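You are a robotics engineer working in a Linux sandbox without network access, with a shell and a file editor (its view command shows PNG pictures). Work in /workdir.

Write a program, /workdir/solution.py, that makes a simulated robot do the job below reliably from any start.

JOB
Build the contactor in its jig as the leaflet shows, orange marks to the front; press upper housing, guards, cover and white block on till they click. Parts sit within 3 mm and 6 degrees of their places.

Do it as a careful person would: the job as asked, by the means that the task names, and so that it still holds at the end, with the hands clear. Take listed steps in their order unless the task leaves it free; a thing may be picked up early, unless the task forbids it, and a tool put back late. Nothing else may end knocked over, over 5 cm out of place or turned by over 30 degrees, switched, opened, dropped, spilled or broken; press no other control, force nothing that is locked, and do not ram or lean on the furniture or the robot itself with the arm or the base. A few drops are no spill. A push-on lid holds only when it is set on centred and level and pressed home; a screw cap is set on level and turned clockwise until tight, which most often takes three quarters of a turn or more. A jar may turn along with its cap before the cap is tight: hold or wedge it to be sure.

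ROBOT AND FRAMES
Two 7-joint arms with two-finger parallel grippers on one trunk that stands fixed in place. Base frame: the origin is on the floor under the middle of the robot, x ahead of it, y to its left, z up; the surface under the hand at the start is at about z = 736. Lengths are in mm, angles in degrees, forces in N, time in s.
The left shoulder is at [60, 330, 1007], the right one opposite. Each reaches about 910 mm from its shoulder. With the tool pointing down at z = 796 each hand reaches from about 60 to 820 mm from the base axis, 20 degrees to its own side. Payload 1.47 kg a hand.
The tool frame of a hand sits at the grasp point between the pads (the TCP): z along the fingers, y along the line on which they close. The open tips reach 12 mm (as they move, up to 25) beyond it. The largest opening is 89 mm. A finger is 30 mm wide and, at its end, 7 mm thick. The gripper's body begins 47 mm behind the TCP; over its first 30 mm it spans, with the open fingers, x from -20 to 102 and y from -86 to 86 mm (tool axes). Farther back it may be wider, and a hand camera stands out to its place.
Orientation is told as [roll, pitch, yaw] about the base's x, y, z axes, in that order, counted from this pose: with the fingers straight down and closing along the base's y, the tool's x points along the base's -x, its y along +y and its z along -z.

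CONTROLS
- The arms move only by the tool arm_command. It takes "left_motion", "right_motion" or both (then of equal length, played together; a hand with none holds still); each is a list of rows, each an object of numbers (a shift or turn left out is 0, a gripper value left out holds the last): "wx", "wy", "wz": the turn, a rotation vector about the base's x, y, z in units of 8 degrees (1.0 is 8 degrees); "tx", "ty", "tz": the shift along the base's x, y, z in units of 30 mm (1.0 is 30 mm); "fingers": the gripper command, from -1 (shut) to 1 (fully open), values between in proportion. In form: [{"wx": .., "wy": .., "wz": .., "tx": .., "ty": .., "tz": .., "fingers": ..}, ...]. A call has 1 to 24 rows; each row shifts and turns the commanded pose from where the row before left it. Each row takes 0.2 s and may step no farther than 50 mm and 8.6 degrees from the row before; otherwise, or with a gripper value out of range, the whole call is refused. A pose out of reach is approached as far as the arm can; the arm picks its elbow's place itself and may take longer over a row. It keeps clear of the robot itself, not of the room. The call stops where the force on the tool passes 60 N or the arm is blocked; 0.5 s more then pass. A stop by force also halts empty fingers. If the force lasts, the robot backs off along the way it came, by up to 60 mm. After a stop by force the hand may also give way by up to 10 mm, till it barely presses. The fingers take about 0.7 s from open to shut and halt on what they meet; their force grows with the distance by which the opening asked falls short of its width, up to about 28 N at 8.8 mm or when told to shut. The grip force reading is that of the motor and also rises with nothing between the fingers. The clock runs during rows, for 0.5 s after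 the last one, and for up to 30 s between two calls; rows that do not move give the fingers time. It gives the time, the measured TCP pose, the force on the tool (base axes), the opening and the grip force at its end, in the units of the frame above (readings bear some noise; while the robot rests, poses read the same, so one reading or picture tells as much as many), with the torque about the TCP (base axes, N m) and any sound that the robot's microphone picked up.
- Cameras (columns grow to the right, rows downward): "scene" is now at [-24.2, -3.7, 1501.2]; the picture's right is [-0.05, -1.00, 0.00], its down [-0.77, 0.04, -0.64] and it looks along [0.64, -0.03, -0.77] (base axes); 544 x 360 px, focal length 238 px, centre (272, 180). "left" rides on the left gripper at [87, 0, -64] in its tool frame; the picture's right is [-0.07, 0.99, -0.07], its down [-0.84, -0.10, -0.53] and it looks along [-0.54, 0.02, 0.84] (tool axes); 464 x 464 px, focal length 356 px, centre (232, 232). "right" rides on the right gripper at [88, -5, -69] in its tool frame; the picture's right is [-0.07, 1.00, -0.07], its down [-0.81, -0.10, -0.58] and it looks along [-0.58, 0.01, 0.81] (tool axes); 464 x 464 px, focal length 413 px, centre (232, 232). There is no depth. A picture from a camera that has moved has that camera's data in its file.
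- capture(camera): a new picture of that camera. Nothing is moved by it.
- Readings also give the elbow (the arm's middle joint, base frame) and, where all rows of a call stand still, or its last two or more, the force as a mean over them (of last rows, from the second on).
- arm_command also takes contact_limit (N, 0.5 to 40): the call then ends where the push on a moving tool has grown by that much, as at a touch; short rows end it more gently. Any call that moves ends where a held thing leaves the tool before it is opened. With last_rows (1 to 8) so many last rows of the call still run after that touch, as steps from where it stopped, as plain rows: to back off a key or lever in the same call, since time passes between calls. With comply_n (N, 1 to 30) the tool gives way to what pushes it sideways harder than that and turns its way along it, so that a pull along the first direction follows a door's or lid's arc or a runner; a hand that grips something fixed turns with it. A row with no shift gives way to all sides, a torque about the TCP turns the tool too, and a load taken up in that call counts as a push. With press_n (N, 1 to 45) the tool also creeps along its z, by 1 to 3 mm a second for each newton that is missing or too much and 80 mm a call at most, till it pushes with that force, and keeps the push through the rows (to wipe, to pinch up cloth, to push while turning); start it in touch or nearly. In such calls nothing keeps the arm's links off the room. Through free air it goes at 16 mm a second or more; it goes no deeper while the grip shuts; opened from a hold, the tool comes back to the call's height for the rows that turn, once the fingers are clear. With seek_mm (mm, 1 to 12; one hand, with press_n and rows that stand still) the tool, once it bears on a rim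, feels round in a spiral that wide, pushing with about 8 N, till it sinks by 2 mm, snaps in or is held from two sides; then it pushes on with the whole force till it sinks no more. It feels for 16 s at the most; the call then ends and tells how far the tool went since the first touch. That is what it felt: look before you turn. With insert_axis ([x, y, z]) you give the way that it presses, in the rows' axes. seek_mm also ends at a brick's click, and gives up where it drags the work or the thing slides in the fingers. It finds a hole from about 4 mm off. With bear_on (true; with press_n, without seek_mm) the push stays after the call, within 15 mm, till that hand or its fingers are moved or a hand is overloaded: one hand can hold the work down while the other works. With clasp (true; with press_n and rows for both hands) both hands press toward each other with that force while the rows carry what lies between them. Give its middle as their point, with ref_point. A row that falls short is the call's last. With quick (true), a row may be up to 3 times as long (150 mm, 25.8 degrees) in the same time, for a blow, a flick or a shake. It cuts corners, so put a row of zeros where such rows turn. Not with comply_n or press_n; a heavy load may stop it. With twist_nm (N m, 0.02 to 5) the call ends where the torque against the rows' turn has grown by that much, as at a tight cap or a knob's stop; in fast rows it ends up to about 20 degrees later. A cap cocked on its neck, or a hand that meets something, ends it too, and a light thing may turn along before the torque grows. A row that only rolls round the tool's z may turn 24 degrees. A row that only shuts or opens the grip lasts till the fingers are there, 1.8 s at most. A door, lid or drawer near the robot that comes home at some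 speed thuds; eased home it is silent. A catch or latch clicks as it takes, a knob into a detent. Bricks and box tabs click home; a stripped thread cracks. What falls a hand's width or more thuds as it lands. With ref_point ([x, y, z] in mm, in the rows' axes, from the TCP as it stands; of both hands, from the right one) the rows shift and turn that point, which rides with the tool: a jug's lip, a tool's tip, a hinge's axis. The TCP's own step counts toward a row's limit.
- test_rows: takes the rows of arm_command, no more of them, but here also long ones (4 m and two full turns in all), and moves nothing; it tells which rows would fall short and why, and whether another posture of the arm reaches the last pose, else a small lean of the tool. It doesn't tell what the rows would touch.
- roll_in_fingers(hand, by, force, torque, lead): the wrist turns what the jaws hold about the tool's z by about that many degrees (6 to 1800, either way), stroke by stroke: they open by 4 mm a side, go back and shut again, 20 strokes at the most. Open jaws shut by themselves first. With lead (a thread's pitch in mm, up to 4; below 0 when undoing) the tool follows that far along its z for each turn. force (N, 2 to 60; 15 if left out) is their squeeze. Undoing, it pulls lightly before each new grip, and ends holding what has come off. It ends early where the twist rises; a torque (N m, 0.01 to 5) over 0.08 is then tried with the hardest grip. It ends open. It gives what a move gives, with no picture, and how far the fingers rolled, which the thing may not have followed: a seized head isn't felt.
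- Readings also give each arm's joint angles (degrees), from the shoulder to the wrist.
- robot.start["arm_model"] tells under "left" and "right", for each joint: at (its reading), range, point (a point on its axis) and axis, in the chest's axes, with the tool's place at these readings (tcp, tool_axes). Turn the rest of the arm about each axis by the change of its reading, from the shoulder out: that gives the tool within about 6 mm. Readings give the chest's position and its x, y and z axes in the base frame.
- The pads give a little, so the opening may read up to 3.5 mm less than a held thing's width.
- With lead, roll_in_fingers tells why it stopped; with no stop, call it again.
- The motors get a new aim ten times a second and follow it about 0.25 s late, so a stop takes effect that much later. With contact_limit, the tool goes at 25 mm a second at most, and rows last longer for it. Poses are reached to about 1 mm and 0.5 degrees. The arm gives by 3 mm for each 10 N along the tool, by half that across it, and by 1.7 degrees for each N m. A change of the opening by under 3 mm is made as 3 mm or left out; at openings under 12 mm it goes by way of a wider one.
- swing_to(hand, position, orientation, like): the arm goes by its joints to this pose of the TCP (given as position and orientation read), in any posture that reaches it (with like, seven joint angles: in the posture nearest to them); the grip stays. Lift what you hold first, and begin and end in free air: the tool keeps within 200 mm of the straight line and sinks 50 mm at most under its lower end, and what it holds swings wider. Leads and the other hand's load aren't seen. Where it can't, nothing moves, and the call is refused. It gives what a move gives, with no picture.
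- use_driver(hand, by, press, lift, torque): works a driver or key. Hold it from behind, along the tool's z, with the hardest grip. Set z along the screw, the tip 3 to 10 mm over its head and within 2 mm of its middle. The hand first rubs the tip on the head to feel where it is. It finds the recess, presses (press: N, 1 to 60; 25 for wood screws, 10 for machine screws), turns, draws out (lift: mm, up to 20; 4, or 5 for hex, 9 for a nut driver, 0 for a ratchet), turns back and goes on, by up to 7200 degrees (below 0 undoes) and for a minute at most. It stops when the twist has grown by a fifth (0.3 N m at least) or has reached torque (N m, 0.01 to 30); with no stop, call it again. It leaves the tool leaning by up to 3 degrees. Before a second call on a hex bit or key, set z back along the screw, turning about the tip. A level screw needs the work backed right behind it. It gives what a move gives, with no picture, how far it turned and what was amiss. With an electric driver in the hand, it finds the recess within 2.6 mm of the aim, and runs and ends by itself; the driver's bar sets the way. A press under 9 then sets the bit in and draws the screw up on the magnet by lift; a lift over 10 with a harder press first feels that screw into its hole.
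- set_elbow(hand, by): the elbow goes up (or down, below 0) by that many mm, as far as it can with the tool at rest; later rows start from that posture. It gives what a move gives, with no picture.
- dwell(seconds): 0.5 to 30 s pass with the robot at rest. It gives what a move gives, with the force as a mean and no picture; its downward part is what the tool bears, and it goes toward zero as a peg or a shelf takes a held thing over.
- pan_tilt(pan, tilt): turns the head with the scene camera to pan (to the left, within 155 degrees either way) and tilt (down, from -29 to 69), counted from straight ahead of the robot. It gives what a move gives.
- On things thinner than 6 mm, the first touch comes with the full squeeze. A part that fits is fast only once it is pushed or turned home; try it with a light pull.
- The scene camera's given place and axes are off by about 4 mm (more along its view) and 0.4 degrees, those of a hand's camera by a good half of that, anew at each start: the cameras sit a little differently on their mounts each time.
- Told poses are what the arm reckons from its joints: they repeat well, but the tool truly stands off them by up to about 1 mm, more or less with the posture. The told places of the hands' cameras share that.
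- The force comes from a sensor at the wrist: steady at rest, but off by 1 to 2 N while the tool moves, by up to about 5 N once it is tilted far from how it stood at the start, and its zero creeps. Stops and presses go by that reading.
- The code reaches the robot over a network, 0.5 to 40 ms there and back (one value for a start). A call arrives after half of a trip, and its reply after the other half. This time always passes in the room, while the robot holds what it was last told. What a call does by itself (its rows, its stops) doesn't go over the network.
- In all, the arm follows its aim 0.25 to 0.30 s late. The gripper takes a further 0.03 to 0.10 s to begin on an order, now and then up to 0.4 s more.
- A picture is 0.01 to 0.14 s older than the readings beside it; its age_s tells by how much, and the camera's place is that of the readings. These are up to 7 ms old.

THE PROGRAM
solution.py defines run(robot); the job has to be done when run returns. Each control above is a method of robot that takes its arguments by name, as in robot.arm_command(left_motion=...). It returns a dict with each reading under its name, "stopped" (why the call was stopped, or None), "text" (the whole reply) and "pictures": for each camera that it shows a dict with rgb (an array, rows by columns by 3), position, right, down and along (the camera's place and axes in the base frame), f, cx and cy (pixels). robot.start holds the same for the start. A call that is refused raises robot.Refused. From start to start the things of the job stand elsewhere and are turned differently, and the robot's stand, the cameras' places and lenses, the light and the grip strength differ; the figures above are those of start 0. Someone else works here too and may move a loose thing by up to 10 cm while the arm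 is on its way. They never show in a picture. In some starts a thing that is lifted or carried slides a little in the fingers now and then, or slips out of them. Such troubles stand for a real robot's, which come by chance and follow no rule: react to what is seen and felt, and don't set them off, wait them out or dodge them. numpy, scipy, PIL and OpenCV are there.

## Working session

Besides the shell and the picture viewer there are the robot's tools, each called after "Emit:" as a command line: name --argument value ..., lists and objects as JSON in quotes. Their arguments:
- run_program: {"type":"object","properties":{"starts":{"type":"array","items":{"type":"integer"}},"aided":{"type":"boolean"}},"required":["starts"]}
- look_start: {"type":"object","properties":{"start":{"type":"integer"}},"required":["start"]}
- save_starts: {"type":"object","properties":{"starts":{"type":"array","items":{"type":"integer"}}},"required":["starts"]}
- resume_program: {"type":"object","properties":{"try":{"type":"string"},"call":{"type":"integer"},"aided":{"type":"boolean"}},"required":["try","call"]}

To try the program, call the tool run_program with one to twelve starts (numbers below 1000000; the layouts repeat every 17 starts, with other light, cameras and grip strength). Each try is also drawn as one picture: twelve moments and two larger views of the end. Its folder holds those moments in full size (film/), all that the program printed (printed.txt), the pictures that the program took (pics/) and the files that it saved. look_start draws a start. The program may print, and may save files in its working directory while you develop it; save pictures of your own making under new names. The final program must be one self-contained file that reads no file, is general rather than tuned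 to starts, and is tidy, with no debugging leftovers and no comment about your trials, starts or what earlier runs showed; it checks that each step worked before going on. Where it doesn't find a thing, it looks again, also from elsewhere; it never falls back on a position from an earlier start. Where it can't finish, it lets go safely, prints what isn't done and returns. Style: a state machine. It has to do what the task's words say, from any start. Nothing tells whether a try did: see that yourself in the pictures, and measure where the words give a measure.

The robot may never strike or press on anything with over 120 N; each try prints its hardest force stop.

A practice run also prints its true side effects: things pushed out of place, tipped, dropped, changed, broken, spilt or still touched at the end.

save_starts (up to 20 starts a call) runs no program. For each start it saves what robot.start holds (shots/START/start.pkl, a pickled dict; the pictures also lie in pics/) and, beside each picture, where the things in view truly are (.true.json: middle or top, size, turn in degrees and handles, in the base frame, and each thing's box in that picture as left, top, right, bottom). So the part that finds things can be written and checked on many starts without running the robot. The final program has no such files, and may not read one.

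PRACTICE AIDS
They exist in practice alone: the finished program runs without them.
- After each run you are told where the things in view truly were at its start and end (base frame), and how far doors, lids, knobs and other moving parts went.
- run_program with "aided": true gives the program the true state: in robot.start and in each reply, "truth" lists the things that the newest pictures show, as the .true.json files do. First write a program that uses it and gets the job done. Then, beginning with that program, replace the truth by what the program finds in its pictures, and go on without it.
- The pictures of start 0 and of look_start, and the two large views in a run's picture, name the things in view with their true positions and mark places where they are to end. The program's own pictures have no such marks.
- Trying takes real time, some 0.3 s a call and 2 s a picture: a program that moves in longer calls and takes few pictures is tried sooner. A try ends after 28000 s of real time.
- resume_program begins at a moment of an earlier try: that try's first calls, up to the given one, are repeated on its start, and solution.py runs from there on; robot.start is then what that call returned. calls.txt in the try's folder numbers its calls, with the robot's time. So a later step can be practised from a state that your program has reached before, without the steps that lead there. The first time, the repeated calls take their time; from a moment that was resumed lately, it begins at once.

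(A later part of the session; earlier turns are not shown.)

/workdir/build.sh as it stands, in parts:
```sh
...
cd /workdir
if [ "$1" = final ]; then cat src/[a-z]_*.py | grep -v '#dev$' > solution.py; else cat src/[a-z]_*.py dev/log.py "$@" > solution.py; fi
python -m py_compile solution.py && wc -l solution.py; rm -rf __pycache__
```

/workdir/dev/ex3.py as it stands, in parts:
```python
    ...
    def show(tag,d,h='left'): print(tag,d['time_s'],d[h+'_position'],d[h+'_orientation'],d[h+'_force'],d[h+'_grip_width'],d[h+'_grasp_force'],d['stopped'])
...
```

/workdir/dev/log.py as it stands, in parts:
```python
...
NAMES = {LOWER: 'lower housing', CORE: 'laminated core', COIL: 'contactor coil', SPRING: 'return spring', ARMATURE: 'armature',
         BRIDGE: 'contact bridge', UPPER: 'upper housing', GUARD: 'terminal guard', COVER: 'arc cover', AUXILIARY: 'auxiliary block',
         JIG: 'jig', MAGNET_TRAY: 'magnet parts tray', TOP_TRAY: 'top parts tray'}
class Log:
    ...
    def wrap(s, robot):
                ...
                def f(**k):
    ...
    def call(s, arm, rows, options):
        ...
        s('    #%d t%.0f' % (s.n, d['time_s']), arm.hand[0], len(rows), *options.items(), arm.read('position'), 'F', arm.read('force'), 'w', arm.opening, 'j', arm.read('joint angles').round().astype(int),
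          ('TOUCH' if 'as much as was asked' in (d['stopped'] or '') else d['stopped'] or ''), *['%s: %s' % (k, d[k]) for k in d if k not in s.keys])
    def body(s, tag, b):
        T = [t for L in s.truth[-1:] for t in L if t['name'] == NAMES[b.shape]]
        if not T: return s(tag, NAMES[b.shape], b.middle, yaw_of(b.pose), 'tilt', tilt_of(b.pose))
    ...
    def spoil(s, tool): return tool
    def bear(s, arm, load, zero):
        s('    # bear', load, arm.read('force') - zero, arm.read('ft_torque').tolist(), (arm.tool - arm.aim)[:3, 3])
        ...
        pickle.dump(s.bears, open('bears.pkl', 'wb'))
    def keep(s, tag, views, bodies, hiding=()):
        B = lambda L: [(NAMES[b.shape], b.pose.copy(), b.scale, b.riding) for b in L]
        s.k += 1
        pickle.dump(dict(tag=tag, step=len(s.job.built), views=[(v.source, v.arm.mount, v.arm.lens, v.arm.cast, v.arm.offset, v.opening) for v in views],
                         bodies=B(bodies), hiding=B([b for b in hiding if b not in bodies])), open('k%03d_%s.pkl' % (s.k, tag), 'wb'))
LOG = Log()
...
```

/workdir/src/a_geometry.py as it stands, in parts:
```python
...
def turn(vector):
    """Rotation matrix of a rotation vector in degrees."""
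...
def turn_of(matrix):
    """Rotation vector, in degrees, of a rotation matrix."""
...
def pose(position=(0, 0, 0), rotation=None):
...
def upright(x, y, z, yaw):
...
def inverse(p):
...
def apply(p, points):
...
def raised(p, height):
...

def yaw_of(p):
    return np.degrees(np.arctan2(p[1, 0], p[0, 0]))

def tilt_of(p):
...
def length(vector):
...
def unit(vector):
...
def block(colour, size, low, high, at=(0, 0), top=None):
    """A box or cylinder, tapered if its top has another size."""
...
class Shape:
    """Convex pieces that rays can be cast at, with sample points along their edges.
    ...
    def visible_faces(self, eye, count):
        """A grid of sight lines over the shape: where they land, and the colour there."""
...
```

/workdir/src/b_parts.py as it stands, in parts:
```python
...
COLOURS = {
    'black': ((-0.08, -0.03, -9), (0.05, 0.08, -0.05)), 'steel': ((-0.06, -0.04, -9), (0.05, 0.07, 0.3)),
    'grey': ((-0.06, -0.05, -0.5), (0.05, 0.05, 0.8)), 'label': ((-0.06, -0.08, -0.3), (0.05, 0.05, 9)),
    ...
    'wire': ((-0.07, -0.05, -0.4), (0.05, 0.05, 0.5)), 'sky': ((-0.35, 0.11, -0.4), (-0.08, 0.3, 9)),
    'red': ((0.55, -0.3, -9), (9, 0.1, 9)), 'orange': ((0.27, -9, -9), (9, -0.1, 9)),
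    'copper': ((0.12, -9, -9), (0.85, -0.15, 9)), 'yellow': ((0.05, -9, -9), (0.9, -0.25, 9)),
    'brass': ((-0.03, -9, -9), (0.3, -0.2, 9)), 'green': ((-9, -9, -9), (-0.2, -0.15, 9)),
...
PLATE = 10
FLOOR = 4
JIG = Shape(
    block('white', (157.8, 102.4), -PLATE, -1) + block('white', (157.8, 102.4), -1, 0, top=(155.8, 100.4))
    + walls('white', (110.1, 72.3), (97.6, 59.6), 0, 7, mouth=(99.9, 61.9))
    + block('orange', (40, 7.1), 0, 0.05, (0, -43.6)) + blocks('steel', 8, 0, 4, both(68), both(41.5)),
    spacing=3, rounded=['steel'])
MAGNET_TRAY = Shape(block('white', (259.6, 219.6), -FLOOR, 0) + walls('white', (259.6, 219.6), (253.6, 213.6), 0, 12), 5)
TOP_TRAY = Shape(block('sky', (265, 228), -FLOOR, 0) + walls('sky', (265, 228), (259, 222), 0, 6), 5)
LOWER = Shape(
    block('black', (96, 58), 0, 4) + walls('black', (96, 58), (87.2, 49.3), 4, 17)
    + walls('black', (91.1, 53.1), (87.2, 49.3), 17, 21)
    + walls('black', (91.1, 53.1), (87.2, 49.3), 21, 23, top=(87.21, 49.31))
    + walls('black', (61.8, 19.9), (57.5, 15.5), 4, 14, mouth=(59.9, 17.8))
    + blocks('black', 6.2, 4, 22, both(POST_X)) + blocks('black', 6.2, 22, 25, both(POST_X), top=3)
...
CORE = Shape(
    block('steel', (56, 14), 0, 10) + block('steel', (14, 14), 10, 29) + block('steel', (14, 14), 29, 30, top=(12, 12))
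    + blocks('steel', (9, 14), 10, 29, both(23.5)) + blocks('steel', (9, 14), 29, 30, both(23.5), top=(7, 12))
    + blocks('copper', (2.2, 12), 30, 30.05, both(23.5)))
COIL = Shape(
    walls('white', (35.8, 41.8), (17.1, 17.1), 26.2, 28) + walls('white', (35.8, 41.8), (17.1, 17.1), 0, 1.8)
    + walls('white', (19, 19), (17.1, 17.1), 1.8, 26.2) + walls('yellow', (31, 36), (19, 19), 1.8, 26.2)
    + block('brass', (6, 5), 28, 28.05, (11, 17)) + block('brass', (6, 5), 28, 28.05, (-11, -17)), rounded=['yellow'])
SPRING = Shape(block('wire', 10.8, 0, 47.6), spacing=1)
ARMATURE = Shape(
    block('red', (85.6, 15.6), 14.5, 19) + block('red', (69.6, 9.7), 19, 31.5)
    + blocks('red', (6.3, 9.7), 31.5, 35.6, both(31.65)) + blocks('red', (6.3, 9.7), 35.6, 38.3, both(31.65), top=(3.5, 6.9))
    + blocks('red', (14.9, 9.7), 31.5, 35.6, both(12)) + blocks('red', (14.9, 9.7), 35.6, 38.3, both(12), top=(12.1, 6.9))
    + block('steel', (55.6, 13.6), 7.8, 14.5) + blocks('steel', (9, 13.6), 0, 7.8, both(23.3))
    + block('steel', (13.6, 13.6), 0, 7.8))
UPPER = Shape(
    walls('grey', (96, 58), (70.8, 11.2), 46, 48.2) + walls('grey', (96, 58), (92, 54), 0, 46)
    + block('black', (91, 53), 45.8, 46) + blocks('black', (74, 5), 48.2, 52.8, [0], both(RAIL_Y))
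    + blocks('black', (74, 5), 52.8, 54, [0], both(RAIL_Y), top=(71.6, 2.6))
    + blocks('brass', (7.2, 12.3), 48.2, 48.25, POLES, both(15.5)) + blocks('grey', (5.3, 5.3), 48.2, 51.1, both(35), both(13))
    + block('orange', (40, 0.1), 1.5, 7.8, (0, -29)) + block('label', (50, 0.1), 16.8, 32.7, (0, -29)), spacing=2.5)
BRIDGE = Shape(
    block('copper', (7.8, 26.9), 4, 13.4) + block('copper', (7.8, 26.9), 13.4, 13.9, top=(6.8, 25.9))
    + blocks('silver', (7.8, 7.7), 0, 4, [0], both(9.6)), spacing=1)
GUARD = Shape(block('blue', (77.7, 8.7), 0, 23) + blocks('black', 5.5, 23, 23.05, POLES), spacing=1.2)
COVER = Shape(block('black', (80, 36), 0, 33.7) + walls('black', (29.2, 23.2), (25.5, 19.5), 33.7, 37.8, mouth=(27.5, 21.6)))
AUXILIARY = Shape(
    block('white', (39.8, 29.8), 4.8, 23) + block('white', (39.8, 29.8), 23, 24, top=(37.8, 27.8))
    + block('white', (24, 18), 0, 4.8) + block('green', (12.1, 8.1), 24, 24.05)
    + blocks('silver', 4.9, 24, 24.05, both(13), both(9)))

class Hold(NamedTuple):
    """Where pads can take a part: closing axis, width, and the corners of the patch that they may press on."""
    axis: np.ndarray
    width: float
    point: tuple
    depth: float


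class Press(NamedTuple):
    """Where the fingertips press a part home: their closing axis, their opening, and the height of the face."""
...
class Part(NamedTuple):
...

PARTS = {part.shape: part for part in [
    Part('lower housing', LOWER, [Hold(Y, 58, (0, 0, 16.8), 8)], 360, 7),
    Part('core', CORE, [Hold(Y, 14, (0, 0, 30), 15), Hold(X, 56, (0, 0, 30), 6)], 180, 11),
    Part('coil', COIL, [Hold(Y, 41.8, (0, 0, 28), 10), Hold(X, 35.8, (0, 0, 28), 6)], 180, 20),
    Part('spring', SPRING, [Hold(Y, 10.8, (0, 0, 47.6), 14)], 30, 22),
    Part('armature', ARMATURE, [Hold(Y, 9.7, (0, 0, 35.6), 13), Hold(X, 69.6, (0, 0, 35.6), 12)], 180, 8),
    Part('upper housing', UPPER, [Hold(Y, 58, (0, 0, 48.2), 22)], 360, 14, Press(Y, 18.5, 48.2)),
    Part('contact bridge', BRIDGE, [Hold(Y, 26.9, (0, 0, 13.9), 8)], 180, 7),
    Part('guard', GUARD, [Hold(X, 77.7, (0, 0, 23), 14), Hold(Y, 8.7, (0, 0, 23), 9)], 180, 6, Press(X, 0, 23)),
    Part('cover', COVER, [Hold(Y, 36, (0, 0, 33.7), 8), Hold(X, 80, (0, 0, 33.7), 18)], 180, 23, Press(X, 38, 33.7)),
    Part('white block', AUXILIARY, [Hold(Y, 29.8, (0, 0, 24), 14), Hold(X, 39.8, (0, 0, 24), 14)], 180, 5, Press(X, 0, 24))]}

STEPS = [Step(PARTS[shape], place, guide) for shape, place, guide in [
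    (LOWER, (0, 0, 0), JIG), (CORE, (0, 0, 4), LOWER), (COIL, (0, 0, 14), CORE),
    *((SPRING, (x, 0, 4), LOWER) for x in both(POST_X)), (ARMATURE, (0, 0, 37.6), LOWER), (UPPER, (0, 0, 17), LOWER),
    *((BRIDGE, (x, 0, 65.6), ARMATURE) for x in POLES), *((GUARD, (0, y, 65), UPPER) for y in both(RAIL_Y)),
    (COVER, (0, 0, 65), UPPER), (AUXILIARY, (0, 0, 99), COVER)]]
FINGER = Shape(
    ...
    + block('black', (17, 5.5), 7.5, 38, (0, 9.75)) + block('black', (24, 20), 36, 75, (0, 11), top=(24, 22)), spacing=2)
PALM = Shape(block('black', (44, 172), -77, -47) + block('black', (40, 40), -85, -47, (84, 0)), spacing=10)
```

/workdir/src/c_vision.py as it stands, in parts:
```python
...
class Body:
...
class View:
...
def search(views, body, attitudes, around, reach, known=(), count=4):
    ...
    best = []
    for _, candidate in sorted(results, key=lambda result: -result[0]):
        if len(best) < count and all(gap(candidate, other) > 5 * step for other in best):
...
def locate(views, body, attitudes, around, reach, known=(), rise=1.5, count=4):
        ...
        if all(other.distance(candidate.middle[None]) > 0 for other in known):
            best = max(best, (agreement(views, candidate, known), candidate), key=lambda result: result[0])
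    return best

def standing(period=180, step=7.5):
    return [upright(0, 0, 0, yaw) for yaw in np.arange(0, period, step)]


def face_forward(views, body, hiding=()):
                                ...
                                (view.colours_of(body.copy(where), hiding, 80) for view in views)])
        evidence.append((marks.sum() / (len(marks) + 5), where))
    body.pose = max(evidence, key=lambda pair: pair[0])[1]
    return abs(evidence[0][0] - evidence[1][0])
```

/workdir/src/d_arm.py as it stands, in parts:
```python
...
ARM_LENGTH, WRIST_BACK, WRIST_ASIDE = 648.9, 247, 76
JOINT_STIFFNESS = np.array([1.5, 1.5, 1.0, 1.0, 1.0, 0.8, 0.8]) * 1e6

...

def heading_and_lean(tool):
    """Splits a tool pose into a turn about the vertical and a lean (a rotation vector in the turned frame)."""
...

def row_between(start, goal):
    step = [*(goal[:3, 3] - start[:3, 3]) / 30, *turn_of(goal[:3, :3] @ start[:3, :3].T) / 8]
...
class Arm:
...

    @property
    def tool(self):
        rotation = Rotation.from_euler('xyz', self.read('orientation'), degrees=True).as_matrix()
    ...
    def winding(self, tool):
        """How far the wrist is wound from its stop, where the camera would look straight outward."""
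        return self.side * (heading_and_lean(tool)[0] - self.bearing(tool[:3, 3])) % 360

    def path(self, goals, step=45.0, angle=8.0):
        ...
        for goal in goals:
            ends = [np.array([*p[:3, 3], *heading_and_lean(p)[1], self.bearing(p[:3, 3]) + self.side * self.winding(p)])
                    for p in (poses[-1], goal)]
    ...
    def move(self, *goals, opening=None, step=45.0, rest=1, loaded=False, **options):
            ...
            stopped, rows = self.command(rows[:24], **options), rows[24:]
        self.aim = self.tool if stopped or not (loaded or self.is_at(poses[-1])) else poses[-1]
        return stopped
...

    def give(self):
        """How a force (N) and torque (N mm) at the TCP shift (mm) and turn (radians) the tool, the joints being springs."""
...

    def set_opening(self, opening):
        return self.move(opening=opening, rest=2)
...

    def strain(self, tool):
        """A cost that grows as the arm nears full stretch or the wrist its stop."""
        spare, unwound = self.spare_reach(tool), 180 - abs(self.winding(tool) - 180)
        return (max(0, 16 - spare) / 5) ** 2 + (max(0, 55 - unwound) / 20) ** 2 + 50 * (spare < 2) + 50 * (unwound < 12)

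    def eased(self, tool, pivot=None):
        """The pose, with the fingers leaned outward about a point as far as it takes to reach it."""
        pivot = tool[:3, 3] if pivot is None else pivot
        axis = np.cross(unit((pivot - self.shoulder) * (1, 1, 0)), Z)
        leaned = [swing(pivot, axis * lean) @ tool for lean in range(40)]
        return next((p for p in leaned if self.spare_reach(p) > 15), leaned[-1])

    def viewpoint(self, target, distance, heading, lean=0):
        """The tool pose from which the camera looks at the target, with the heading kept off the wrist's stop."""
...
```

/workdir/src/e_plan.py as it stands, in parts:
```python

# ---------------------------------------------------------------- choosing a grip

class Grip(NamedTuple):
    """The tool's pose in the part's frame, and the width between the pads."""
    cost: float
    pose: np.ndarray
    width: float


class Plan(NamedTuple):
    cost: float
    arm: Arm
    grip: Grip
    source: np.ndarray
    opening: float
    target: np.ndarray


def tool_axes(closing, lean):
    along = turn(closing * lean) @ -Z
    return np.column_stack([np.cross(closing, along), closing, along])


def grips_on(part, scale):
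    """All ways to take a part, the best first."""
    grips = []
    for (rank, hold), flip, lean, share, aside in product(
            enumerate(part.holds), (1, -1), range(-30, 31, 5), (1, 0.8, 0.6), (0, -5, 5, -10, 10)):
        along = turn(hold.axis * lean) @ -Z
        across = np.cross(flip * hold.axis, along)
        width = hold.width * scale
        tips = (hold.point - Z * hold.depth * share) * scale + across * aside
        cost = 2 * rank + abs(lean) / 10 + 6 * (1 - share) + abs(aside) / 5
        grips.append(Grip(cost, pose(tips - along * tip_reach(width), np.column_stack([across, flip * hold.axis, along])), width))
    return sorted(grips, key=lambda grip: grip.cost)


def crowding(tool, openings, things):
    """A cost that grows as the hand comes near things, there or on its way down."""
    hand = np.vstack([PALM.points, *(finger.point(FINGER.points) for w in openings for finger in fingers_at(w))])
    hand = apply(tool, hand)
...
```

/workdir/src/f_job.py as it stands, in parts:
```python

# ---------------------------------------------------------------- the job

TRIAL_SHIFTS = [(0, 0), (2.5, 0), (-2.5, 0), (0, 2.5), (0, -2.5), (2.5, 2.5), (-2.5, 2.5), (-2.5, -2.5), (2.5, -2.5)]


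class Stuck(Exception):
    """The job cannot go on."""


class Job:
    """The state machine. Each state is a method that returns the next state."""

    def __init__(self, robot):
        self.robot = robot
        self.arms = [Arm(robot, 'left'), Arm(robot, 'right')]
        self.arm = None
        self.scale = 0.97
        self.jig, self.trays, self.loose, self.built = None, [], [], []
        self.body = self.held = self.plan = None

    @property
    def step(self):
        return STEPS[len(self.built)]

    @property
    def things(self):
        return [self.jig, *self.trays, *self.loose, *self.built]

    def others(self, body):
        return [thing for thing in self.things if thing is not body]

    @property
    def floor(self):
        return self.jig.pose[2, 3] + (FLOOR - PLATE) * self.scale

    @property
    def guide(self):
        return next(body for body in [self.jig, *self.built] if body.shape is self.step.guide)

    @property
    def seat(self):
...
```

```bash
cd /workdir && python - <<'EOF'
p='src/a_geometry.py'; s=open(p).read()
s=s.replace('''def yaw_of(''','''def blend(p, other, share):
    return pose(p[:3, 3] + share * (other - p)[:3, 3], turn(share * turn_of(other[:3, :3] @ p[:3, :3].T)) @ p[:3, :3])


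def first(pair):
    return pair[0]


def yaw_of(''',1)
open(p,'w').write(s)

p='src/b_parts.py'; s=open(p).read()
s=s.replace("'black': ((-0.08, -0.03, -9), (0.05, 0.08, -0.05)), 'steel': ((-0.06, -0.04, -9), (0.05, 0.07, 0.3))","'black': ((-0.13, -0.04, -9), (0.07, 0.13, 0)), 'steel': ((-0.11, -0.05, -9), (0.08, 0.1, 0.3))")
s=s.replace("'red': ((0.55, -0.3, -9), (9, 0.1, 9))","'red': ((0.5, -0.85, -9), (9, 0.35, 9))").replace("(0.85, -0.15, 9)","(1.25, -0.15, 9)")
old=s[s.index("class Hold("):s.index("class Press(")]
s=s.replace(old,'''class Hold(NamedTuple):
    """A box of the part that the pads can take: their closing axis, its size and top, and how deep they best reach."""
    axis: np.ndarray
    size: tuple
    top: float
    depth: float


''')
old=s[s.index("PARTS = {"):s.index("STEPS = ")]
s=s.replace(old,'''PARTS = {part.shape: part for part in [
    Part('lower housing', LOWER, [Hold(Y, (96, 58, 17), 17, 8), Hold(Z, (91, 53, 23), 23, 15)], 360, 7),
    Part('core', CORE, [Hold(Y, (56, 14, 30), 30, 15), Hold(X, (56, 14, 30), 30, 12)], 180, 11),
    Part('coil', COIL, [Hold(Y, (35.8, 41.8, 28), 28, 10), Hold(X, (35.8, 41.8, 28), 28, 10)], 180, 20),
    Part('spring', SPRING, [Hold(Y, (10.8, 10.8, 32), 47.6, 14)], 30, 22),
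    Part('armature', ARMATURE, [Hold(Y, (69.6, 9.7, 16.6), 35.6, 13), Hold(X, (69.6, 9.7, 16.6), 35.6, 12),
                                Hold(X, (55.6, 13.6, 14.5), 14.5, 12)], 180, 7),
    Part('upper housing', UPPER, [Hold(Y, (96, 58, 48.2), 48.2, 22), Hold(Z, (74, 53, 54), 54, 15)], 360, 11,
         Press(Y, 21, 48.2)),
    Part('contact bridge', BRIDGE, [Hold(Y, (7.8, 26.9, 13.9), 13.9, 8), Hold(X, (7.8, 26.9, 13.9), 13.9, 10)], 180, 7),
    Part('guard', GUARD, [Hold(X, (77.7, 8.7, 23), 23, 14), Hold(Y, (77.7, 8.7, 23), 23, 9)], 180, 6, Press(X, 0, 23)),
    Part('cover', COVER, [Hold(Y, (80, 36, 33.7), 33.7, 9), Hold(X, (80, 36, 33.7), 33.7, 18)], 180, 16, Press(X, 38, 33.7)),
    Part('white block', AUXILIARY, [Hold(Y, (39.8, 29.8, 19), 24, 14), Hold(X, (39.8, 29.8, 19), 24, 14)], 180, 5,
         Press(X, 0, 24))]}

''')
s=s[:s.index("PALM = ")]+'''PALM = Shape(block('black', (44, 172), -77, -47) + block('black', (40, 40), -85, -47, (84, 0))
             + block('black', (76, 110), -150, -77) + block('black', (100, 100), -250, -150), spacing=100)
TABLE = Shape(block('green', (4000, 4000), -300, 0), spacing=4000)
'''
open(p,'w').write(s)

p='src/c_vision.py'; s=open(p).read()
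s=s.replace("key=lambda result: -result[0]","key=first, reverse=True").replace("key=lambda result: result[0]","key=first").replace("key=lambda pair: pair[0]","key=first")
s=s.replace("evidence.append((marks.sum() / (len(marks) + 5), where))","evidence.append(((marks - 0.35).sum() / (len(marks) + 15), where))")
s=s.replace('''def standing(period=180, step=7.5):
    return [upright(0, 0, 0, yaw) for yaw in np.arange(0, period, step)]
''','''def spun(attitude=np.eye(4), period=180, step=7.5):
    """An attitude at all turns about the vertical."""
    return [upright(0, 0, 0, yaw) @ attitude for yaw in np.arange(0, period, step)]


def resting(body, tipping):
    """The attitude of the body tipped by a rotation vector, with its middle over the origin and its foot at zero."""
    tipped = body.copy(pose(rotation=turn(tipping)))
    return pose((*-tipped.middle[:2], -tipped.corners[:, 2].min())) @ tipped.pose


def exposure(views, body, hiding):
    """The share of the body that the pictures should show."""
    return np.mean([len(view.colours_of(body, hiding, 12)[0]) / len(body.shape.visible_faces(view.eye_of(body), 12)[0])
                    for view in views])
''')
open(p,'w').write(s)

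p='src/d_arm.py'; s=open(p).read()
s=s.replace("np.array([1.5, 1.5, 1.0, 1.0, 1.0, 0.8, 0.8]) * 1e6","np.array([1.0, 0.75, 0.6, 0.75, 1.0, 1.5, 0.8]) * 1e6")
old=s[s.index("def heading_and_lean("):s.index("def row_between")]
s=s.replace(old,'''def heading_of(tool):
    """The tool's turn about the vertical."""
    return np.degrees(np.arctan2(-tool[1, 0] - tool[0, 1], tool[1, 1] - tool[0, 0]))


def lean_of(tool):
    """What is left of the tool's turn besides its heading, as a rotation vector."""
    return turn_of(turn(-heading_of(tool) * Z) @ tool[:3, :3] @ DOWNWARD)


''')
s=s.replace("heading_and_lean(tool)[0]","heading_of(tool)").replace("heading_and_lean(p)[1]","lean_of(p)")
old=s[s.index("        self.aim = self.tool if stopped or not (loaded"):s.index("    def give(")]
s=s.replace(old,'''        if stopped or not (loaded or self.is_at(poses[-1])):
            self.aim = self.tool
        else:
            self.aim = blend(poses[-1], self.tool, 0 if loaded or not goals else 0.5)
        return stopped

    def is_at(self, goal):
        miss = inverse(goal) @ self.tool
        return length(miss[:3, 3]) < 3 and length(turn_of(miss[:3, :3])) < 1.5

    def feel(self, goal, limit=4, step=1.5):
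        """Moves slowly toward the goal until the tool meets something. Returns why it stopped early, or None."""
        return self.move(goal, step=step, rest=0, contact_limit=limit)

''')
old=s[s.index("    def bear("):s.index("    def set_opening")]
s=s.replace(old,'''    def bear(self, point, force, firmly=False):
        """With the tool in touch at the point, changes its aim so that the force on it reads as given."""
        def yielding(load):
            return self.give() @ [*load, *np.cross(point - self.tool[:3, 3], load)]

        step, options = yielding(self.read('force') - force), {'rest': 2}
        if firmly:
            way = unit(yielding(Z)[:3])
            step[:3] -= way * step[2] / way[2]
            options = {'rest': 5, 'press_n': float(np.clip(force @ way, 1, 45)), 'insert_axis': (-way).tolist()}
        goal = pose(self.aim[:3, 3] + step[:3], turn(np.degrees(step[3:])) @ self.aim[:3, :3])
        stopped = self.move(blend(self.aim, goal, 0.5), goal, loaded=True, **options)
        LOG.bear(self, force)  #dev
        return stopped

''')
old=s[s.index("    def strain("):s.index("    def eased(")]
s=s.replace(old,'''    def strain(self, tool):
        """A cost that grows as the tool leans, the arm nears full stretch or the wrist its stop."""
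        lean = 180 - tilt_of(tool)
        spare, unwound = self.spare_reach(tool), 180 - abs(self.winding(tool) - 180)
        outward = unit(tool[:2, 2]) @ unit((tool[:3, 3] - self.shoulder)[:2])
        if spare < 2 or spare > 380 or unwound < 12 or lean > 71 or lean > 36 and (outward < 0.4 or unwound < 90):
            return np.inf
        return lean / 20 + (max(0, lean - 55) / 10) ** 2 + (max(0, 16 - spare) / 5) ** 2 + (max(0, 55 - unwound) / 20) ** 2

''')
open(p,'w').write(s)

open('src/e_plan.py','w').write('''

# ---------------------------------------------------------------- choosing a grip

class Grip(NamedTuple):
    """The tool's pose in the part's frame, and the width between the pads."""
    cost: float
    pose: np.ndarray
    width: float


class Target(NamedTuple):
    """A pose to bring a part to, from a height above it: its seat, or a place on a tray to grip it anew."""
    cost: float
    pose: np.ndarray
    lift: float
    is_seat: bool


class Plan(NamedTuple):
    cost: float
    arm: Arm
    body: Body
    grip: Grip
    opening: float
    target: Target


def tool_axes(closing, lean):
    along = turn(closing * lean) @ (Y if closing[2] else -Z)
    return np.column_stack([np.cross(closing, along), closing, along])


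def grips_on(body):
    """The ways to take a part from above or from the side, the firmest first."""
    grips = []
    for (rank, hold), flip, lean in product(enumerate(PARTS[body.shape].holds), (1, -1), range(-180, 180, 5)):
        axes, half = tool_axes(flip * hold.axis, lean), np.multiply(hold.size, body.scale / 2)
        if body.pose[2, :3] @ axes[:, 2] < -0.3:
            width = 2 * half @ hold.axis
            entry = Z * (hold.top * body.scale - half[2]) - axes[:, 2] / (abs(axes[:, 2]) / half).max()
            for depth, aside in product(np.arange(hold.depth * body.scale, 3.5, -1.2), (0, -5, 5, -10, 10)):
                cost = 2 * rank + 7 * (1 - depth / hold.depth / body.scale) + abs(aside) / 5
                grips.append(Grip(cost, pose(entry + axes @ (aside, 0, depth - tip_reach(width)), axes), width))
    return sorted(grips, key=first)


class Surroundings:
    """The things that the hand has to keep clear of."""

    def __init__(self, things):
        self.things = things
        self.points = np.vstack([thing.point(thing.shape.points[::3]) for thing in things])

    def crowding(self, tool, *openings):
        """A cost that grows as the hand comes near things; it may come nearer to what the parts stand on."""
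        hand = apply(tool, np.vstack([*(finger.point(FINGER.points) for w in openings for finger in fingers_at(min(w, WIDEST))),
                                      PALM.ends.reshape(-1, 3)]))
        room = min(Body(PALM, tool).distance(self.points) - 3,
                   *(thing.distance(hand) * (1 if thing.shape in PARTS else 1.7) for thing in self.things))
        return max(0, 3.5 - room) ** 2 / 2 if room > 0.3 else np.inf


def same_poses(part, where):
    return [where @ upright(0, 0, 0, yaw) for yaw in range(0, 360, part.period)]


def cheapest(options, extra, limit):
    """The best (cost, item) under the limit, once an extra cost is added that is only worked out where it matters."""
    best = limit, None
    for cost, item in sorted(options, key=first):
        if cost < best[0]:
            best = min(best, (cost + extra(item), item), key=first)
    return best


def plan_setting(arm, grip, targets, surroundings, limit):
    """The cheapest of the targets for a part in this grip."""
    tools = [(target, target.pose @ grip.pose) for target in targets]
    return cheapest([(target.cost + max(arm.strain(tool), arm.strain(raised(tool, target.lift))), target) for target, tool in tools],
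                    lambda target: surroundings.crowding(target.pose @ grip.pose, grip.width, grip.width + 5), limit)


def plan_transfer(arms, body, targets, surroundings, limit):
    """The cheapest way under the limit for one of the arms to take the body to one of the targets, or None."""
    best, itself, least = None, Surroundings([body.copy(np.eye(4))]), min(targets, key=first).cost
    sources = same_poses(PARTS[body.shape], body.pose)
    for grip, arm in product(grips_on(body), arms):
        cost = grip.cost + (length(body.middle - arm.shoulder) - min(length(body.middle - a.shoulder) for a in arms)) / 50
        if cost + least >= limit:
            continue
        strains = [max(arm.strain(source @ grip.pose), arm.strain(raised(source @ grip.pose, 30))) for source in sources]
        taking, way = cheapest(
            [(strain + (14 - gap) / 6, (source, grip.width + gap)) for strain, source in zip(strains, sources) for gap in (14, 7)],
            lambda way: surroundings.crowding(way[0] @ grip.pose, grip.width, way[1]), limit - cost - least)
        if way and itself.crowding(grip.pose, grip.width + 3) < np.inf:
            setting, target = plan_setting(arm, grip, targets, surroundings, limit - cost - taking)
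            if target:
                limit = cost + taking + setting
                best = Plan(limit, arm, body.copy(way[0]), grip, way[1], target)
    return best


def plan_press(arms, body, working):
    """The arm, and its tool's pose, with the fingertips set on the body where it is pressed home."""
    press, options = PARTS[body.shape].press, []
    for arm, flip, lean in product(arms, (1, -1), range(-20, 21, 5)):
        axes = tool_axes(flip * press.axis, lean)
        corner = axes @ (-13 * np.sign(axes[2, 0].round(3)), 0, tip_reach(press.opening * body.scale))
        tool = upright(*body.point(Z * press.height), yaw_of(body.pose)) @ pose(-corner, axes)
        options.append((arm.strain(tool) + abs(lean) + 3 * (arm is not working), arm, tool))
    return min(options, key=first)[1:]
''')

open('src/f_job.py','w').write('''

# ---------------------------------------------------------------- the job

SEEN, SURE = 0.3, 0.5
TRIAL_SHIFTS = [(0, 0), (2.5, 0), (-2.5, 0), (0, 2.5), (0, -2.5)]
PRESS_LOADS = (10, 20, 30, 38, 44, 48, 48)
TIPPINGS = [Z * 0, X * 90, X * -90, Y * 90, Y * -90, X * 180]
MOST_GRASPS = 10


class Stuck(Exception):
    """The job cannot go on."""


class Job:
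    """The state machine. Each state is a method that returns the next state."""

    def __init__(self, robot):
        self.robot = robot
        self.arms = [Arm(robot, 'left'), Arm(robot, 'right')]
        self.arm = None
        self.scale = 0.97
        self.jig, self.trays, self.loose, self.built = None, [], [], []
        self.body = self.held = self.plan = None
        self.views = []
        self.tries = self.misses = 0

    @property
    def step(self):
        return STEPS[len(self.built)]

    @property
    def things(self):
        return [self.jig, *self.trays, *self.loose, *self.built]

    def surroundings(self, but=None):
        table = Body(TABLE, pose(Z * (self.floor - FLOOR)))
        return Surroundings([table, *(thing for thing in self.things if thing is not but)])

    @property
    def floor(self):
        return self.jig.pose[2, 3] + FLOOR - PLATE * self.scale

    @property
    def guide(self):
        return next(body for body in [self.jig, *self.built] if body.shape is self.step.guide)

    @property
    def seat(self):
        x, y, _ = self.guide.point((*self.step.place[:2], self.guide.shape.high[2]))
        return upright(x, y, self.jig.point(self.step.place)[2], yaw_of(self.guide.pose))

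    def seat_for(self, where):
        """The seat, turned the way that is nearest to a pose of the part."""
        twist = yaw_of(where) - yaw_of(self.seat)
        return self.seat @ upright(0, 0, 0, twist - wrap(twist, self.step.part.period) * (self.step.part.shape is not SPRING))

    def seats(self):
        lift = max(body.corners[:, 2].max() for body in [self.jig, *self.built]) + 10 - self.seat[2, 3]
        return [Target(0, where, lift, True) for where in same_poses(self.step.part, self.seat)]

    def stopovers(self, body):
        """Poses on the freest spot of each tray: the nearer to upright, the cheaper."""
        points, targets = self.surroundings(body).points[:, :2], []
        for tray in self.trays:
            spots = tray.point([(x, y, 0) for x in range(-80, 81, 10) for y in range(-60, 61, 10)])
            room, spot = max(((min(70, length(points - spot[:2]).min()) - spot[0] / 20, spot) for spot in spots), key=first)
            for tipping in TIPPINGS if length(points - spot[:2]).min() > body.shape.high[:2].max() else []:
                undone = any(abs(hold.axis @ tipping) == length(tipping) for hold in PARTS[body.shape].holds)
                cost = length(tipping) / 4.5 + 10 * (not undone) + length(spot - body.middle) / 100
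                targets += [Target(cost, pose(spot) @ where, 25, False) for where in spun(resting(body, tipping), 360, 30)]
        return targets

    def is_seated(self, body):
        seated = body.copy(self.seat_for(body.pose))
        miss = body.middle - seated.middle
        LOG('seated?', miss, gap(body, seated), length(turn_of((inverse(seated.pose) @ body.pose)[:3, :3])))  #dev
        return (length(miss[:2]) < 2.3 and abs(miss[2]) < 2.3 and gap(body, seated) < 4
                and length(turn_of((inverse(seated.pose) @ body.pose)[:3, :3])) < 5)

    @property
    def clicked(self):
        """Whether as many clicks have been heard as are due with the present part."""
        return sum(arm.clicks for arm in self.arms) >= sum(bool(step.part.press) for step in STEPS[:len(self.built) + 1])

    def use(self, arm):
        if self.arm not in (None, arm):
            self.travel(self.arm.parking)
        self.arm = arm

    def travel(self, goal, **options):
        """Moves the working hand to the goal, over whatever stands on the way."""
        arm = self.arm
        line = np.linspace(arm.aim[:2, 3], goal[:2, 3], 40)
        margin = 105 + 2.5 * (180 - min(tilt_of(arm.aim), tilt_of(goal)))
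        tops = [thing.corners[:, 2].max() for thing in self.things
                if length(line - thing.middle[:2]).min() < thing.shape.radius + margin]
        load = np.vstack([body.corners for body in fingers_at(20) + fingers_at(70) + [self.held] * bool(self.held)])
        rises = [max(tops, default=self.floor) + 9 - apply(end, load)[:, 2].min() for end in (arm.aim, goal)]
        vias = [arm.eased(raised(end, rise)) for end, rise in zip((arm.aim, goal), rises) if rise > 0]
        return arm.move(*vias, goal, **options)

    def look_at(self, point, distance, winding, lean=0, opening=WIDEST):
        arm, surroundings = self.arm, self.surroundings()
        tools = (arm.viewpoint(point, distance + more, winding, lean) for more in range(0, 400, 20))
        self.travel(next(tool for tool in tools if not surroundings.crowding(raised(tool, -15), opening)), opening=opening, rest=2)
        return arm.look()

    def look_round(self, point, distance=330):
        windings = (50, 170, 290) if self.arm.winding(self.arm.aim) < 180 else (290, 170, 50)
        return [self.look_at(point, distance, winding) for winding in windings]

    def seek(self, views, body, centre):
        """Searches the pictures for a part on any of its faces. Returns its agreement and the part as it lies."""
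        part, known = PARTS[body.shape], [thing for thing in [*self.loose, *self.built] if thing is not body]
        best = 0, None
        for tipping in [Z * 0, Y * 90] if body.shape is SPRING else [Z * 0, X * 90, Y * 90, X * 180]:
            attitudes = spun(resting(body, tipping), 360 if length(tipping) == 90 else 1 if body.shape is SPRING else 180)
            for level in (self.floor, self.floor - FLOOR, self.jig.pose[2, 3]):
                score, found = locate(views, body, attitudes, np.array([*centre[:2], level]), 150, known)
                if found:
                    tilted = found.copy()
                    fit(views, [(tilted, pose(found.middle), (5, 5, 5, 10, 10, 10))], known, blur=5)
                    best = max(best, (score, found), (agreement(views, tilted, known) - 0.06, tilted), key=first)
                LOG('  seek', part.name, tipping, level, score, best[0])  #dev
                if best[0] > SURE + 0.15:
                    return best
        return best

    # ---- states

    def look_over_bench(self):
        for arm in self.arms:
            arm.move(arm.parking)
        self.robot.pan_tilt(pan=0, tilt=50)
        view = View(self.robot.capture(camera='scene')['pictures']['scene'])
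        found = []
        for shape in (MAGNET_TRAY, JIG, TOP_TRAY):
            around = np.array([600, 0, 740 - shape.low[2]])
            score, body = locate([view], Body(shape, np.eye(4), self.scale), spun(), around, 500, found, rise=0)
            found.append(body)
        self.jig = found.pop(1)
        self.trays = found
        return self.calibrate

    def calibrate(self):
        is_first = self.arm is None
        tray = self.trays[is_first]
        self.use(min(self.arms, key=lambda arm: (arm.cast is not None, length(tray.middle - arm.shoulder))))
        arm, jig, views, places = self.arm, self.jig.copy(), [], []
        for distance, winding, lean in ((330, 40, 0), (215, 40, 20), (215, 150, 0), (330, 270, 15), (215, 270, 0)):
            views.append(self.look_at(jig.middle, distance, winding, lean, opening=75))
            score, jig = locate(views[-1:], jig, [pose(rotation=jig.pose[:3, :3])], jig.pose[:3, 3], 45, rise=20, count=2)
            places.append(jig.pose[:3, 3])
        for view, place in zip(views, places):
            view.slack = places[-1] - place
        arm.cast = np.median([view.cast for view in views], 0)
        clear = face_forward(views, jig)
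        for blur in (3.5, 1.5):
            fit(views, [(jig, jig.pose, (20, 20, 20, 0, 0, 10))], blur=blur, calibrate=True, scale_play=0.04)
        LOG.keep('calibrate', views, [jig])  #dev
        LOG('jig', jig.pose[:3, 3], yaw_of(jig.pose), jig.scale * 100, agreement(views, jig), clear, arm.lens[:3, 3])  #dev
        if is_first:
            self.jig, self.scale = jig, jig.scale
        else:
            arm.offset = (jig.pose - self.jig.pose)[:3, 3]
            arm.aim = pose(-arm.offset) @ arm.aim
            self.jig.scale = self.scale = (self.scale + jig.scale) / 2
        return self.survey

    def survey(self):
        is_first = not self.loose
        tray = self.trays[is_first]
        tray.pose[2, 3], tray.scale = self.floor, self.scale
        views = self.look_round(tray.point(Z * 15))
        fit(views, [(tray, tray.pose, (20, 20, 0, 0, 0, 5))], blur=12)
        found = []
        for part in sorted((step.part for step in (STEPS[6:] if is_first else STEPS[:6])), key=lambda part: -part.shape.radius):
            score, body = locate(views, Body(part.shape, np.eye(4), self.scale), spun(period=180 if part.period > 90 else 1),
                                 tray.pose[:3, 3], 170, found, rise=0.7)
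            clear = face_forward(views, body, [tray, *found]) if part.period == 360 else 0
            LOG.body('survey %.2f %.2f' % (score, clear), body)  #dev
            found.append(body)
        fit(views, [(tray, tray.pose, (20, 20, 0, 0, 0, 5))], found, blur=4)
        LOG.keep('survey', views, [tray, *found])  #dev
        self.loose += found
        return self.calibrate if is_first else self.choose

    def choose(self):
        """Picks the next part of the leaflet, and the arm that takes it."""
        if len(self.built) == len(STEPS):
            return self.finish
        LOG('=====', len(self.built), self.step.part.name, self.tries)  #dev
        self.tries += 1
        if self.tries > MOST_GRASPS:
            raise Stuck(f'the {self.step.part.name} does not go in')
        self.make_plan(self.arms, [body for body in self.loose if body.shape is self.step.part.shape])
        self.use(self.plan.arm)
        return self.approach

    def make_plan(self, arms, bodies):
        for targets_of, limit in ((lambda body: self.seats(), 16), (self.stopovers, 80)):
            plans = [(plan_transfer(arms, body, targets_of(body), self.surroundings(body), limit), body) for body in bodies]
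            if any(plan for plan, _ in plans):
                self.plan, self.body = min((option for option in plans if option[0]), key=lambda option: option[0].cost)
                LOG('plan %.1f grip %.1f' % (self.plan.cost, self.plan.grip.cost), self.plan.arm.hand, self.plan.grip.width, self.plan.opening, self.plan.grip.pose[:3, 2:].T.ravel(), self.plan.target.is_seat or 'STOPOVER')  #dev
                return
        raise Stuck(f'the {self.step.part.name} cannot be gripped where it lies')

    def approach(self):
        """Measures the part from close by."""
        arm, body = self.arm, self.body
        winding = arm.winding(self.plan.body.pose @ self.plan.grip.pose)
        aside = min((w for w in (winding - 90, winding + 90) if 25 < w < 335), key=lambda w: abs(w - arm.winding(arm.aim)))
        self.views = [self.look_at(body.middle, 205, w) for w in (aside, winding)]
        tilt_play = 3 * (tilt_of(body.pose) > 0.01)
        fit(self.views, [(body, pose(body.middle), (4, 4, 0.7, tilt_play, tilt_play, 4))], self.things)
        LOG.body('close %.2f' % agreement(self.views, body, self.things), body)  #dev
        LOG.keep('close', self.views, [body], self.things)  #dev
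        if agreement(self.views, body, self.things) < SEEN:
            return self.find
        if self.step.part.period == 360 and face_forward(self.views, body, self.things) < 0.2:
            face_forward(self.look_round(body.middle, 205), body, self.things)
        self.make_plan(self.arms, [body])
        if self.plan.arm is not arm:
            return self.choose
        return self.grasp

    def grasp(self):
        """Makes sure that the part is still there, takes it and lifts it off."""
        arm, plan, body = self.arm, self.plan, self.plan.body
        tool = body.pose @ plan.grip.pose
        height = body.corners[:, 2].max() + 5 - min(apply(tool, f.corners)[:, 2].min() for f in fingers_at(plan.grip.width))
        above = pose(height * unit(Z - tool[2, 1] * tool[:3, 1])) @ tool
        self.travel(arm.eased(raised(above, max(0, arm.aim[2, 3] - above[2, 3] - 20))), opening=plan.opening)
        if arm.move(above, step=5, contact_limit=5):
            return self.let_go
        view, seen = arm.look(), body.copy()
        fit([view], [(seen, pose(body.middle), (2, 2, 0, 0, 0, 2))], blur=3)
        LOG('hover %.2f' % agreement([view], seen), seen.middle - body.middle, (inverse(above) @ arm.tool)[:3, 3])  #dev
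        LOG.keep('hover', [view], [seen])  #dev
        if agreement([view], seen, [thing for thing in self.things if thing is not self.body]) < 0.2 or gap(seen, body) > 4:
            return self.choose
        arm.feel(tool, step=2.5)
        where = inverse(arm.tool) @ body.pose
        LOG('grasp', (inverse(tool) @ arm.tool)[:3, 3])  #dev
        if length((tool - arm.tool)[:3, 3]) > 3:
            return self.let_go
        arm.set_opening(plan.grip.width - 12)
        LOG('grip', arm.opening - plan.grip.width)  #dev
        if not self.holding:
            return self.let_go
        self.loose.remove(self.body)
        self.held = Body(body.shape, where, self.scale, riding=True)
        self.held.pose = pose(Y * (self.held.copy(inverse(plan.grip.pose)).middle - self.held.middle)) @ where
        self.misses = 0
        LOG.sabotage('lift')  #dev
        return self.dropped if arm.move(raised(above, 15), step=10, rest=0) else self.carry

    @property
    def holding(self):
        return abs(self.arm.opening - self.plan.grip.width) < 2.5

    def carry(self):
        target = self.plan.target
        goal = raised(target.pose @ inverse(self.held.pose), target.lift)
        LOG.sabotage('carry', goal)  #dev
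        if not self.holding or self.travel(goal, step=30, rest=2) or not self.holding:
            return self.dropped
        return self.align if target.is_seat else self.set_down

    def align(self):
        """Measures the part in the fingers and its guide below in one picture."""
        arm, held, guide = self.arm, self.held, self.guide
        view, seen, expected = arm.look(), held.copy(), guide.pose
        fit([view], [(seen, pose(Z * 15), (3, 0.5, 0.4, 1, 4, 1)), (guide, expected, (2, 2, 0.3, 0, 0, 2))], self.built, blur=4)
        LOG('align %.2f %.2f' % (agreement([view], seen), agreement([view], guide, [seen, *self.built])), (seen.pose - held.pose)[:3, 3], turn_of((seen.pose @ inverse(held.pose))[:3, :3]), 'guide', (inverse(expected) @ guide.pose)[:3, 3])  #dev
        LOG.body('held', held.copy(arm.tool @ seen.pose))  #dev
        LOG.keep('align', [view], [seen, guide], self.built, prior=held.pose, guide=expected)  #dev
        guide.pose = blend(expected, guide.pose, np.clip(1.3 * agreement([view], guide, [seen, *self.built]), 0, 1))
        held.pose = blend(held.pose, seen.pose, np.clip(agreement([view], seen), 0, 1))
        return self.insert

    def insert(self):
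        """Lowers the part into its seat, and lets go only once it is down."""
        arm, held = self.arm, self.held
        seat = self.seat_for(arm.tool @ held.pose)
        tool = seat @ inverse(held.pose)
        tool = LOG.spoil(tool)  #dev
        tool = pose(turn(Z * heading_of(tool))[:, :2] @ TRIAL_SHIFTS[self.misses]) @ tool
        is_down = self.lower(tool)
        if not self.holding:
            return self.dropped
        if not is_down:
            self.misses += 1
            arm.move(raised(arm.aim, self.step.part.lead), step=5)
            return self.carry if self.misses < len(TRIAL_SHIFTS) else self.take_back
        LOG('insert', self.misses, (inverse(seat) @ arm.tool @ held.pose)[:3, 3])  #dev
        self.release(seat, 5)
        return self.inspect

    def lower(self, tool):
        """Lowers the held part toward a tool pose and lets the lead-ins guide it. Returns whether it got there."""
        arm, lead, level = self.arm, self.step.part.lead, tool[2, 3]
        arm.move(raised(tool, self.plan.target.lift), raised(tool, lead + 3), step=4, contact_limit=5)
        unloaded = arm.read('force')
        for _ in range(4):
            arm.feel(raised(tool, -3), step=1.2)
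            touch = arm.tool[2, 3]
            LOG('  lower', (arm.tool - tool)[:3, 3])  #dev
            if touch < level + 1 or not self.holding:
                break
            for load in (4, 7, 9, 9, 9):
                if arm.bear(apply(arm.tool, self.held.pose[:3, 3]), unloaded + Z * load) or arm.tool[2, 3] < touch - 1.2:
                    break
            tool = pose((*arm.tool[:2, 3], level), tool[:3, :3])
            arm.move(raised(tool, arm.tool[2, 3] - level), loaded=True)
            if arm.tool[2, 3] > touch - 0.4:
                break
        return arm.tool[2, 3] < level + min(3, lead / 2)

    def release(self, where, gap):
        self.arm.set_opening(self.plan.grip.width + gap)
        self.body, self.held = Body(self.held.shape, where, self.scale), None
        self.loose.append(self.body)
        self.arm.move(raised(self.arm.aim, 30), step=10)

    def take_back(self):
        """Sends the held part back to a tray, to be gripped anew."""
        grip = self.plan.grip._replace(pose=inverse(self.held.pose))
        target = plan_setting(self.arm, grip, self.stopovers(self.plan.body), self.surroundings(), 80)[1]
        self.plan = self.plan._replace(target=target or Target(0, self.plan.body.pose, 25, False))
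        return self.carry

    def set_down(self):
        where = self.plan.target.pose
        self.arm.feel(raised(where @ inverse(self.held.pose), -6), limit=3)
        self.release(where, 14)
        return self.choose

    def dropped(self):
        LOG('DROPPED', self.step.part.name, self.arm.tool[:3, 3], self.arm.opening)  #dev
        if self.holding:
            raise Stuck('the arm was stopped on its way')
        self.body, self.held = Body(self.held.shape, upright(*self.arm.tool[:2, 3], self.floor, 0), self.scale), None
        self.loose.append(self.body)
        self.arm.move(raised(self.arm.aim, 40), step=10)
        return self.find

    def let_go(self):
        """Backs out of a grasp that met something else than expected."""
        self.arm.set_opening(self.plan.opening)
        self.arm.move(raised(self.arm.aim, 40), step=10)
        return self.find

    def find(self):
        """Looks for the part where it was last known, then farther off."""
        body = self.body
        last = np.array([*body.middle[:2], self.floor + 10])
        ring = [last + turn(Z * angle) @ X * 220 for angle in range(0, 360, 60)]
        for centre in [last, *sorted((thing.middle for thing in (self.jig, *self.trays)), key=lambda p: length(p - last)), *ring]:
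            self.use(min(self.arms, key=lambda arm: length(centre - arm.shoulder) - 60 * (arm is self.arm)))
            views = self.look_round(centre)
            score, found = self.seek(views, body, centre)
            LOG.keep('find', views, [found or body], [t for t in self.things if t is not body], centre=centre)  #dev
            if found: LOG.body('FIND %.2f' % score, found)  #dev
            if score > SEEN + 0.1:
                body.pose = found.pose
                return self.choose
            raise Stuck('dev')  #dev
        raise Stuck(f'the {self.step.part.name} is nowhere to be seen')

    def inspect(self):
        """Checks in two pictures that the part sits in its seat."""
        arm, body = self.arm, self.body
        winding = arm.winding(arm.aim)
        views = [self.look_at(body.middle, 205, w) for w in (winding, winding + np.copysign(90, 180 - winding))]
        fit(views, [(body, pose(body.middle), (3, 3, 3, 3, 3, 3))], self.things)
        score = agreement(views, body, self.things)
        if self.step.part.period == 360:
            face_forward(views, body, self.things)
        LOG.body('built %.2f' % score, body)  #dev
        LOG.keep('inspect', views, [body], self.things)  #dev
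        if score < SEEN:
            return self.find
        if not self.is_seated(body):
            return self.choose
        if not self.clicked:
            return self.press
        self.loose.remove(body)
        self.built.append(body)
        self.tries = 0
        return self.choose

    def press(self):
        """Presses the part straight down, harder and harder, until it clicks."""
        body, press = self.body, self.step.part.press
        self.tries += 3
        if self.tries > MOST_GRASPS + 3:
            raise Stuck(f'the {self.step.part.name} does not click')
        arm, tool = plan_press(self.arms, body, self.arm)
        self.use(arm)
        self.travel(raised(tool, 22), opening=press.opening * self.scale, rest=3)
        unloaded = arm.read('force')
        arm.feel(raised(tool, -5), limit=3)
        LOG('top', (arm.tool - tool)[:3, 3])  #dev
        if abs(arm.tool[2, 3] - tool[2, 3]) < 4:
            for load in PRESS_LOADS:
                if arm.bear(body.point(Z * press.height), unloaded + Z * load, firmly=True) or self.clicked:
                    break
            arm.bear(body.point(Z * press.height), unloaded, firmly=True)
        LOG('top after', (arm.tool - tool)[:3, 3], 'clicked', self.clicked)  #dev
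        for _ in range(2):
            arm.move(raised(tool, 22), step=8)
        return self.inspect

    def finish(self):
        self.use(None)


def run(robot):
    robot = LOG.wrap(robot)  #dev
    job = Job(robot)
    LOG.job = job  #dev
    state = job.look_over_bench
    while state:
        state = state()
''')
p='src/d_arm.py'; s=open(p).read()
old=s[s.index("    def viewpoint("):s.index("    @property\n    def parking")]
s=s.replace(old,'''    def viewpoint(self, target, distance, winding, lean=0):
        """The tool pose from which the camera looks at the target, with the wrist kept off its stop."""
        rotation = turn(Z * (self.bearing(target) + self.side * np.clip(winding, 25, 335))) @ turn(Y * lean) @ DOWNWARD
        return self.eased(pose(target - rotation @ apply(self.mount, Z * distance), rotation), target)

''')
open(p,'w').write(s)
p='dev/log.py'; s=open(p).read()
old=s[s.index("    def bear("):s.index("    def keep(")]
s=s.replace(old,"""    def sabotage(s, when, goal=None): pass
    def bear(s, arm, force):
        s('    # bear', force[2], arm.read('force') - force, arm.read('ft_torque').tolist(), arm.tool[:3, 3], lean_of(arm.tool), arm.reply.get('heard', ''))
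""")
s=s.replace("def keep(s, tag, views, bodies, hiding=()):","def keep(s, tag, views, bodies, hiding=(), **more):").replace("dict(tag=tag,","dict(more, tag=tag,")
s=s.replace("""('TOUCH' if 'as much as was asked' in (d['stopped'] or '') else d['stopped'] or ''), *['%s: %s' % (k, d[k]) for k in d if k not in s.keys])""","""('TOUCH' if 'as much as was asked' in (d['stopped'] or '') else (d['stopped'] or '')[:90]), *['%s: %s' % (k, d[k]) for k in d if k not in s.keys and not k.startswith('stop')])""")
s=s.replace("T = [t for L in s.truth[-1:] for t in L if t['name'] == NAMES[b.shape]]","T = [t for L in s.truth[-1:] for t in L if t['name'] == NAMES[b.shape]] or [t for L in s.truth for t in L if t['name'] == NAMES[b.shape]]")
open(p,'w').write(s)
EOF
./build.sh; cat dev/t11.py
```

```text
1417 solution.py
exec(open('/workdir/dev/off.py').read())
LAY=pickle.load(open('dev/layouts.pkl','rb'))
def mk(h):
    a=Arm.__new__(Arm); a.hand=h; a.side=1 if h=='left' else -1; a.shoulder=np.array([60,330*a.side,1007.]); return a
def one(n):
    J,s,T,fl=LAY[n]; j=Job.__new__(Job); j.arms=[mk('left'),mk('right')]; j.scale=s; j.jig=Body(JIG,J,s); j.built=[]
    j.trays=[Body(MAGNET_TRAY if 'mag' in t['name'] else TOP_TRAY,upright(*t['centre'][:2],fl,t['yaw']),s) for t in T if 'parts tray' in t['name']]
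    j.loose=[Body(SH[t['name']],upright(*t['centre'][:2],fl,t['yaw']),s) for t in T if t['name'] in SH]
    o=[]; t0=time.time()
    for st in STEPS:
        op=[(plan_transfer(j.arms,b,j.seat,j.others(b),j.lift),b) for b in j.loose if b.shape is st.part.shape]
        if op:
            p,b=min(op,key=lambda x:x[0].cost); j.loose.remove(b); g=p.grip.pose
            o.append('%s%s%.0f/%.0f/%.0f'%(p.arm.hand[0],'X' if abs(g[0,1])>.5 else 'y',180-tilt_of(g),p.grip.cost,p.cost-p.grip.cost-length(b.middle-p.arm.shoulder)/50))
        else: o.append('-')
        j.built.append(Body(st.part.shape,j.seat,s))
    return '%2d '%n+' '.join(x.ljust(9) for x in o)+' %.0fs'%(time.time()-t0)
from multiprocessing import Pool
print(*Pool(2).map(one,sorted(LAY)),sep='\n')
```

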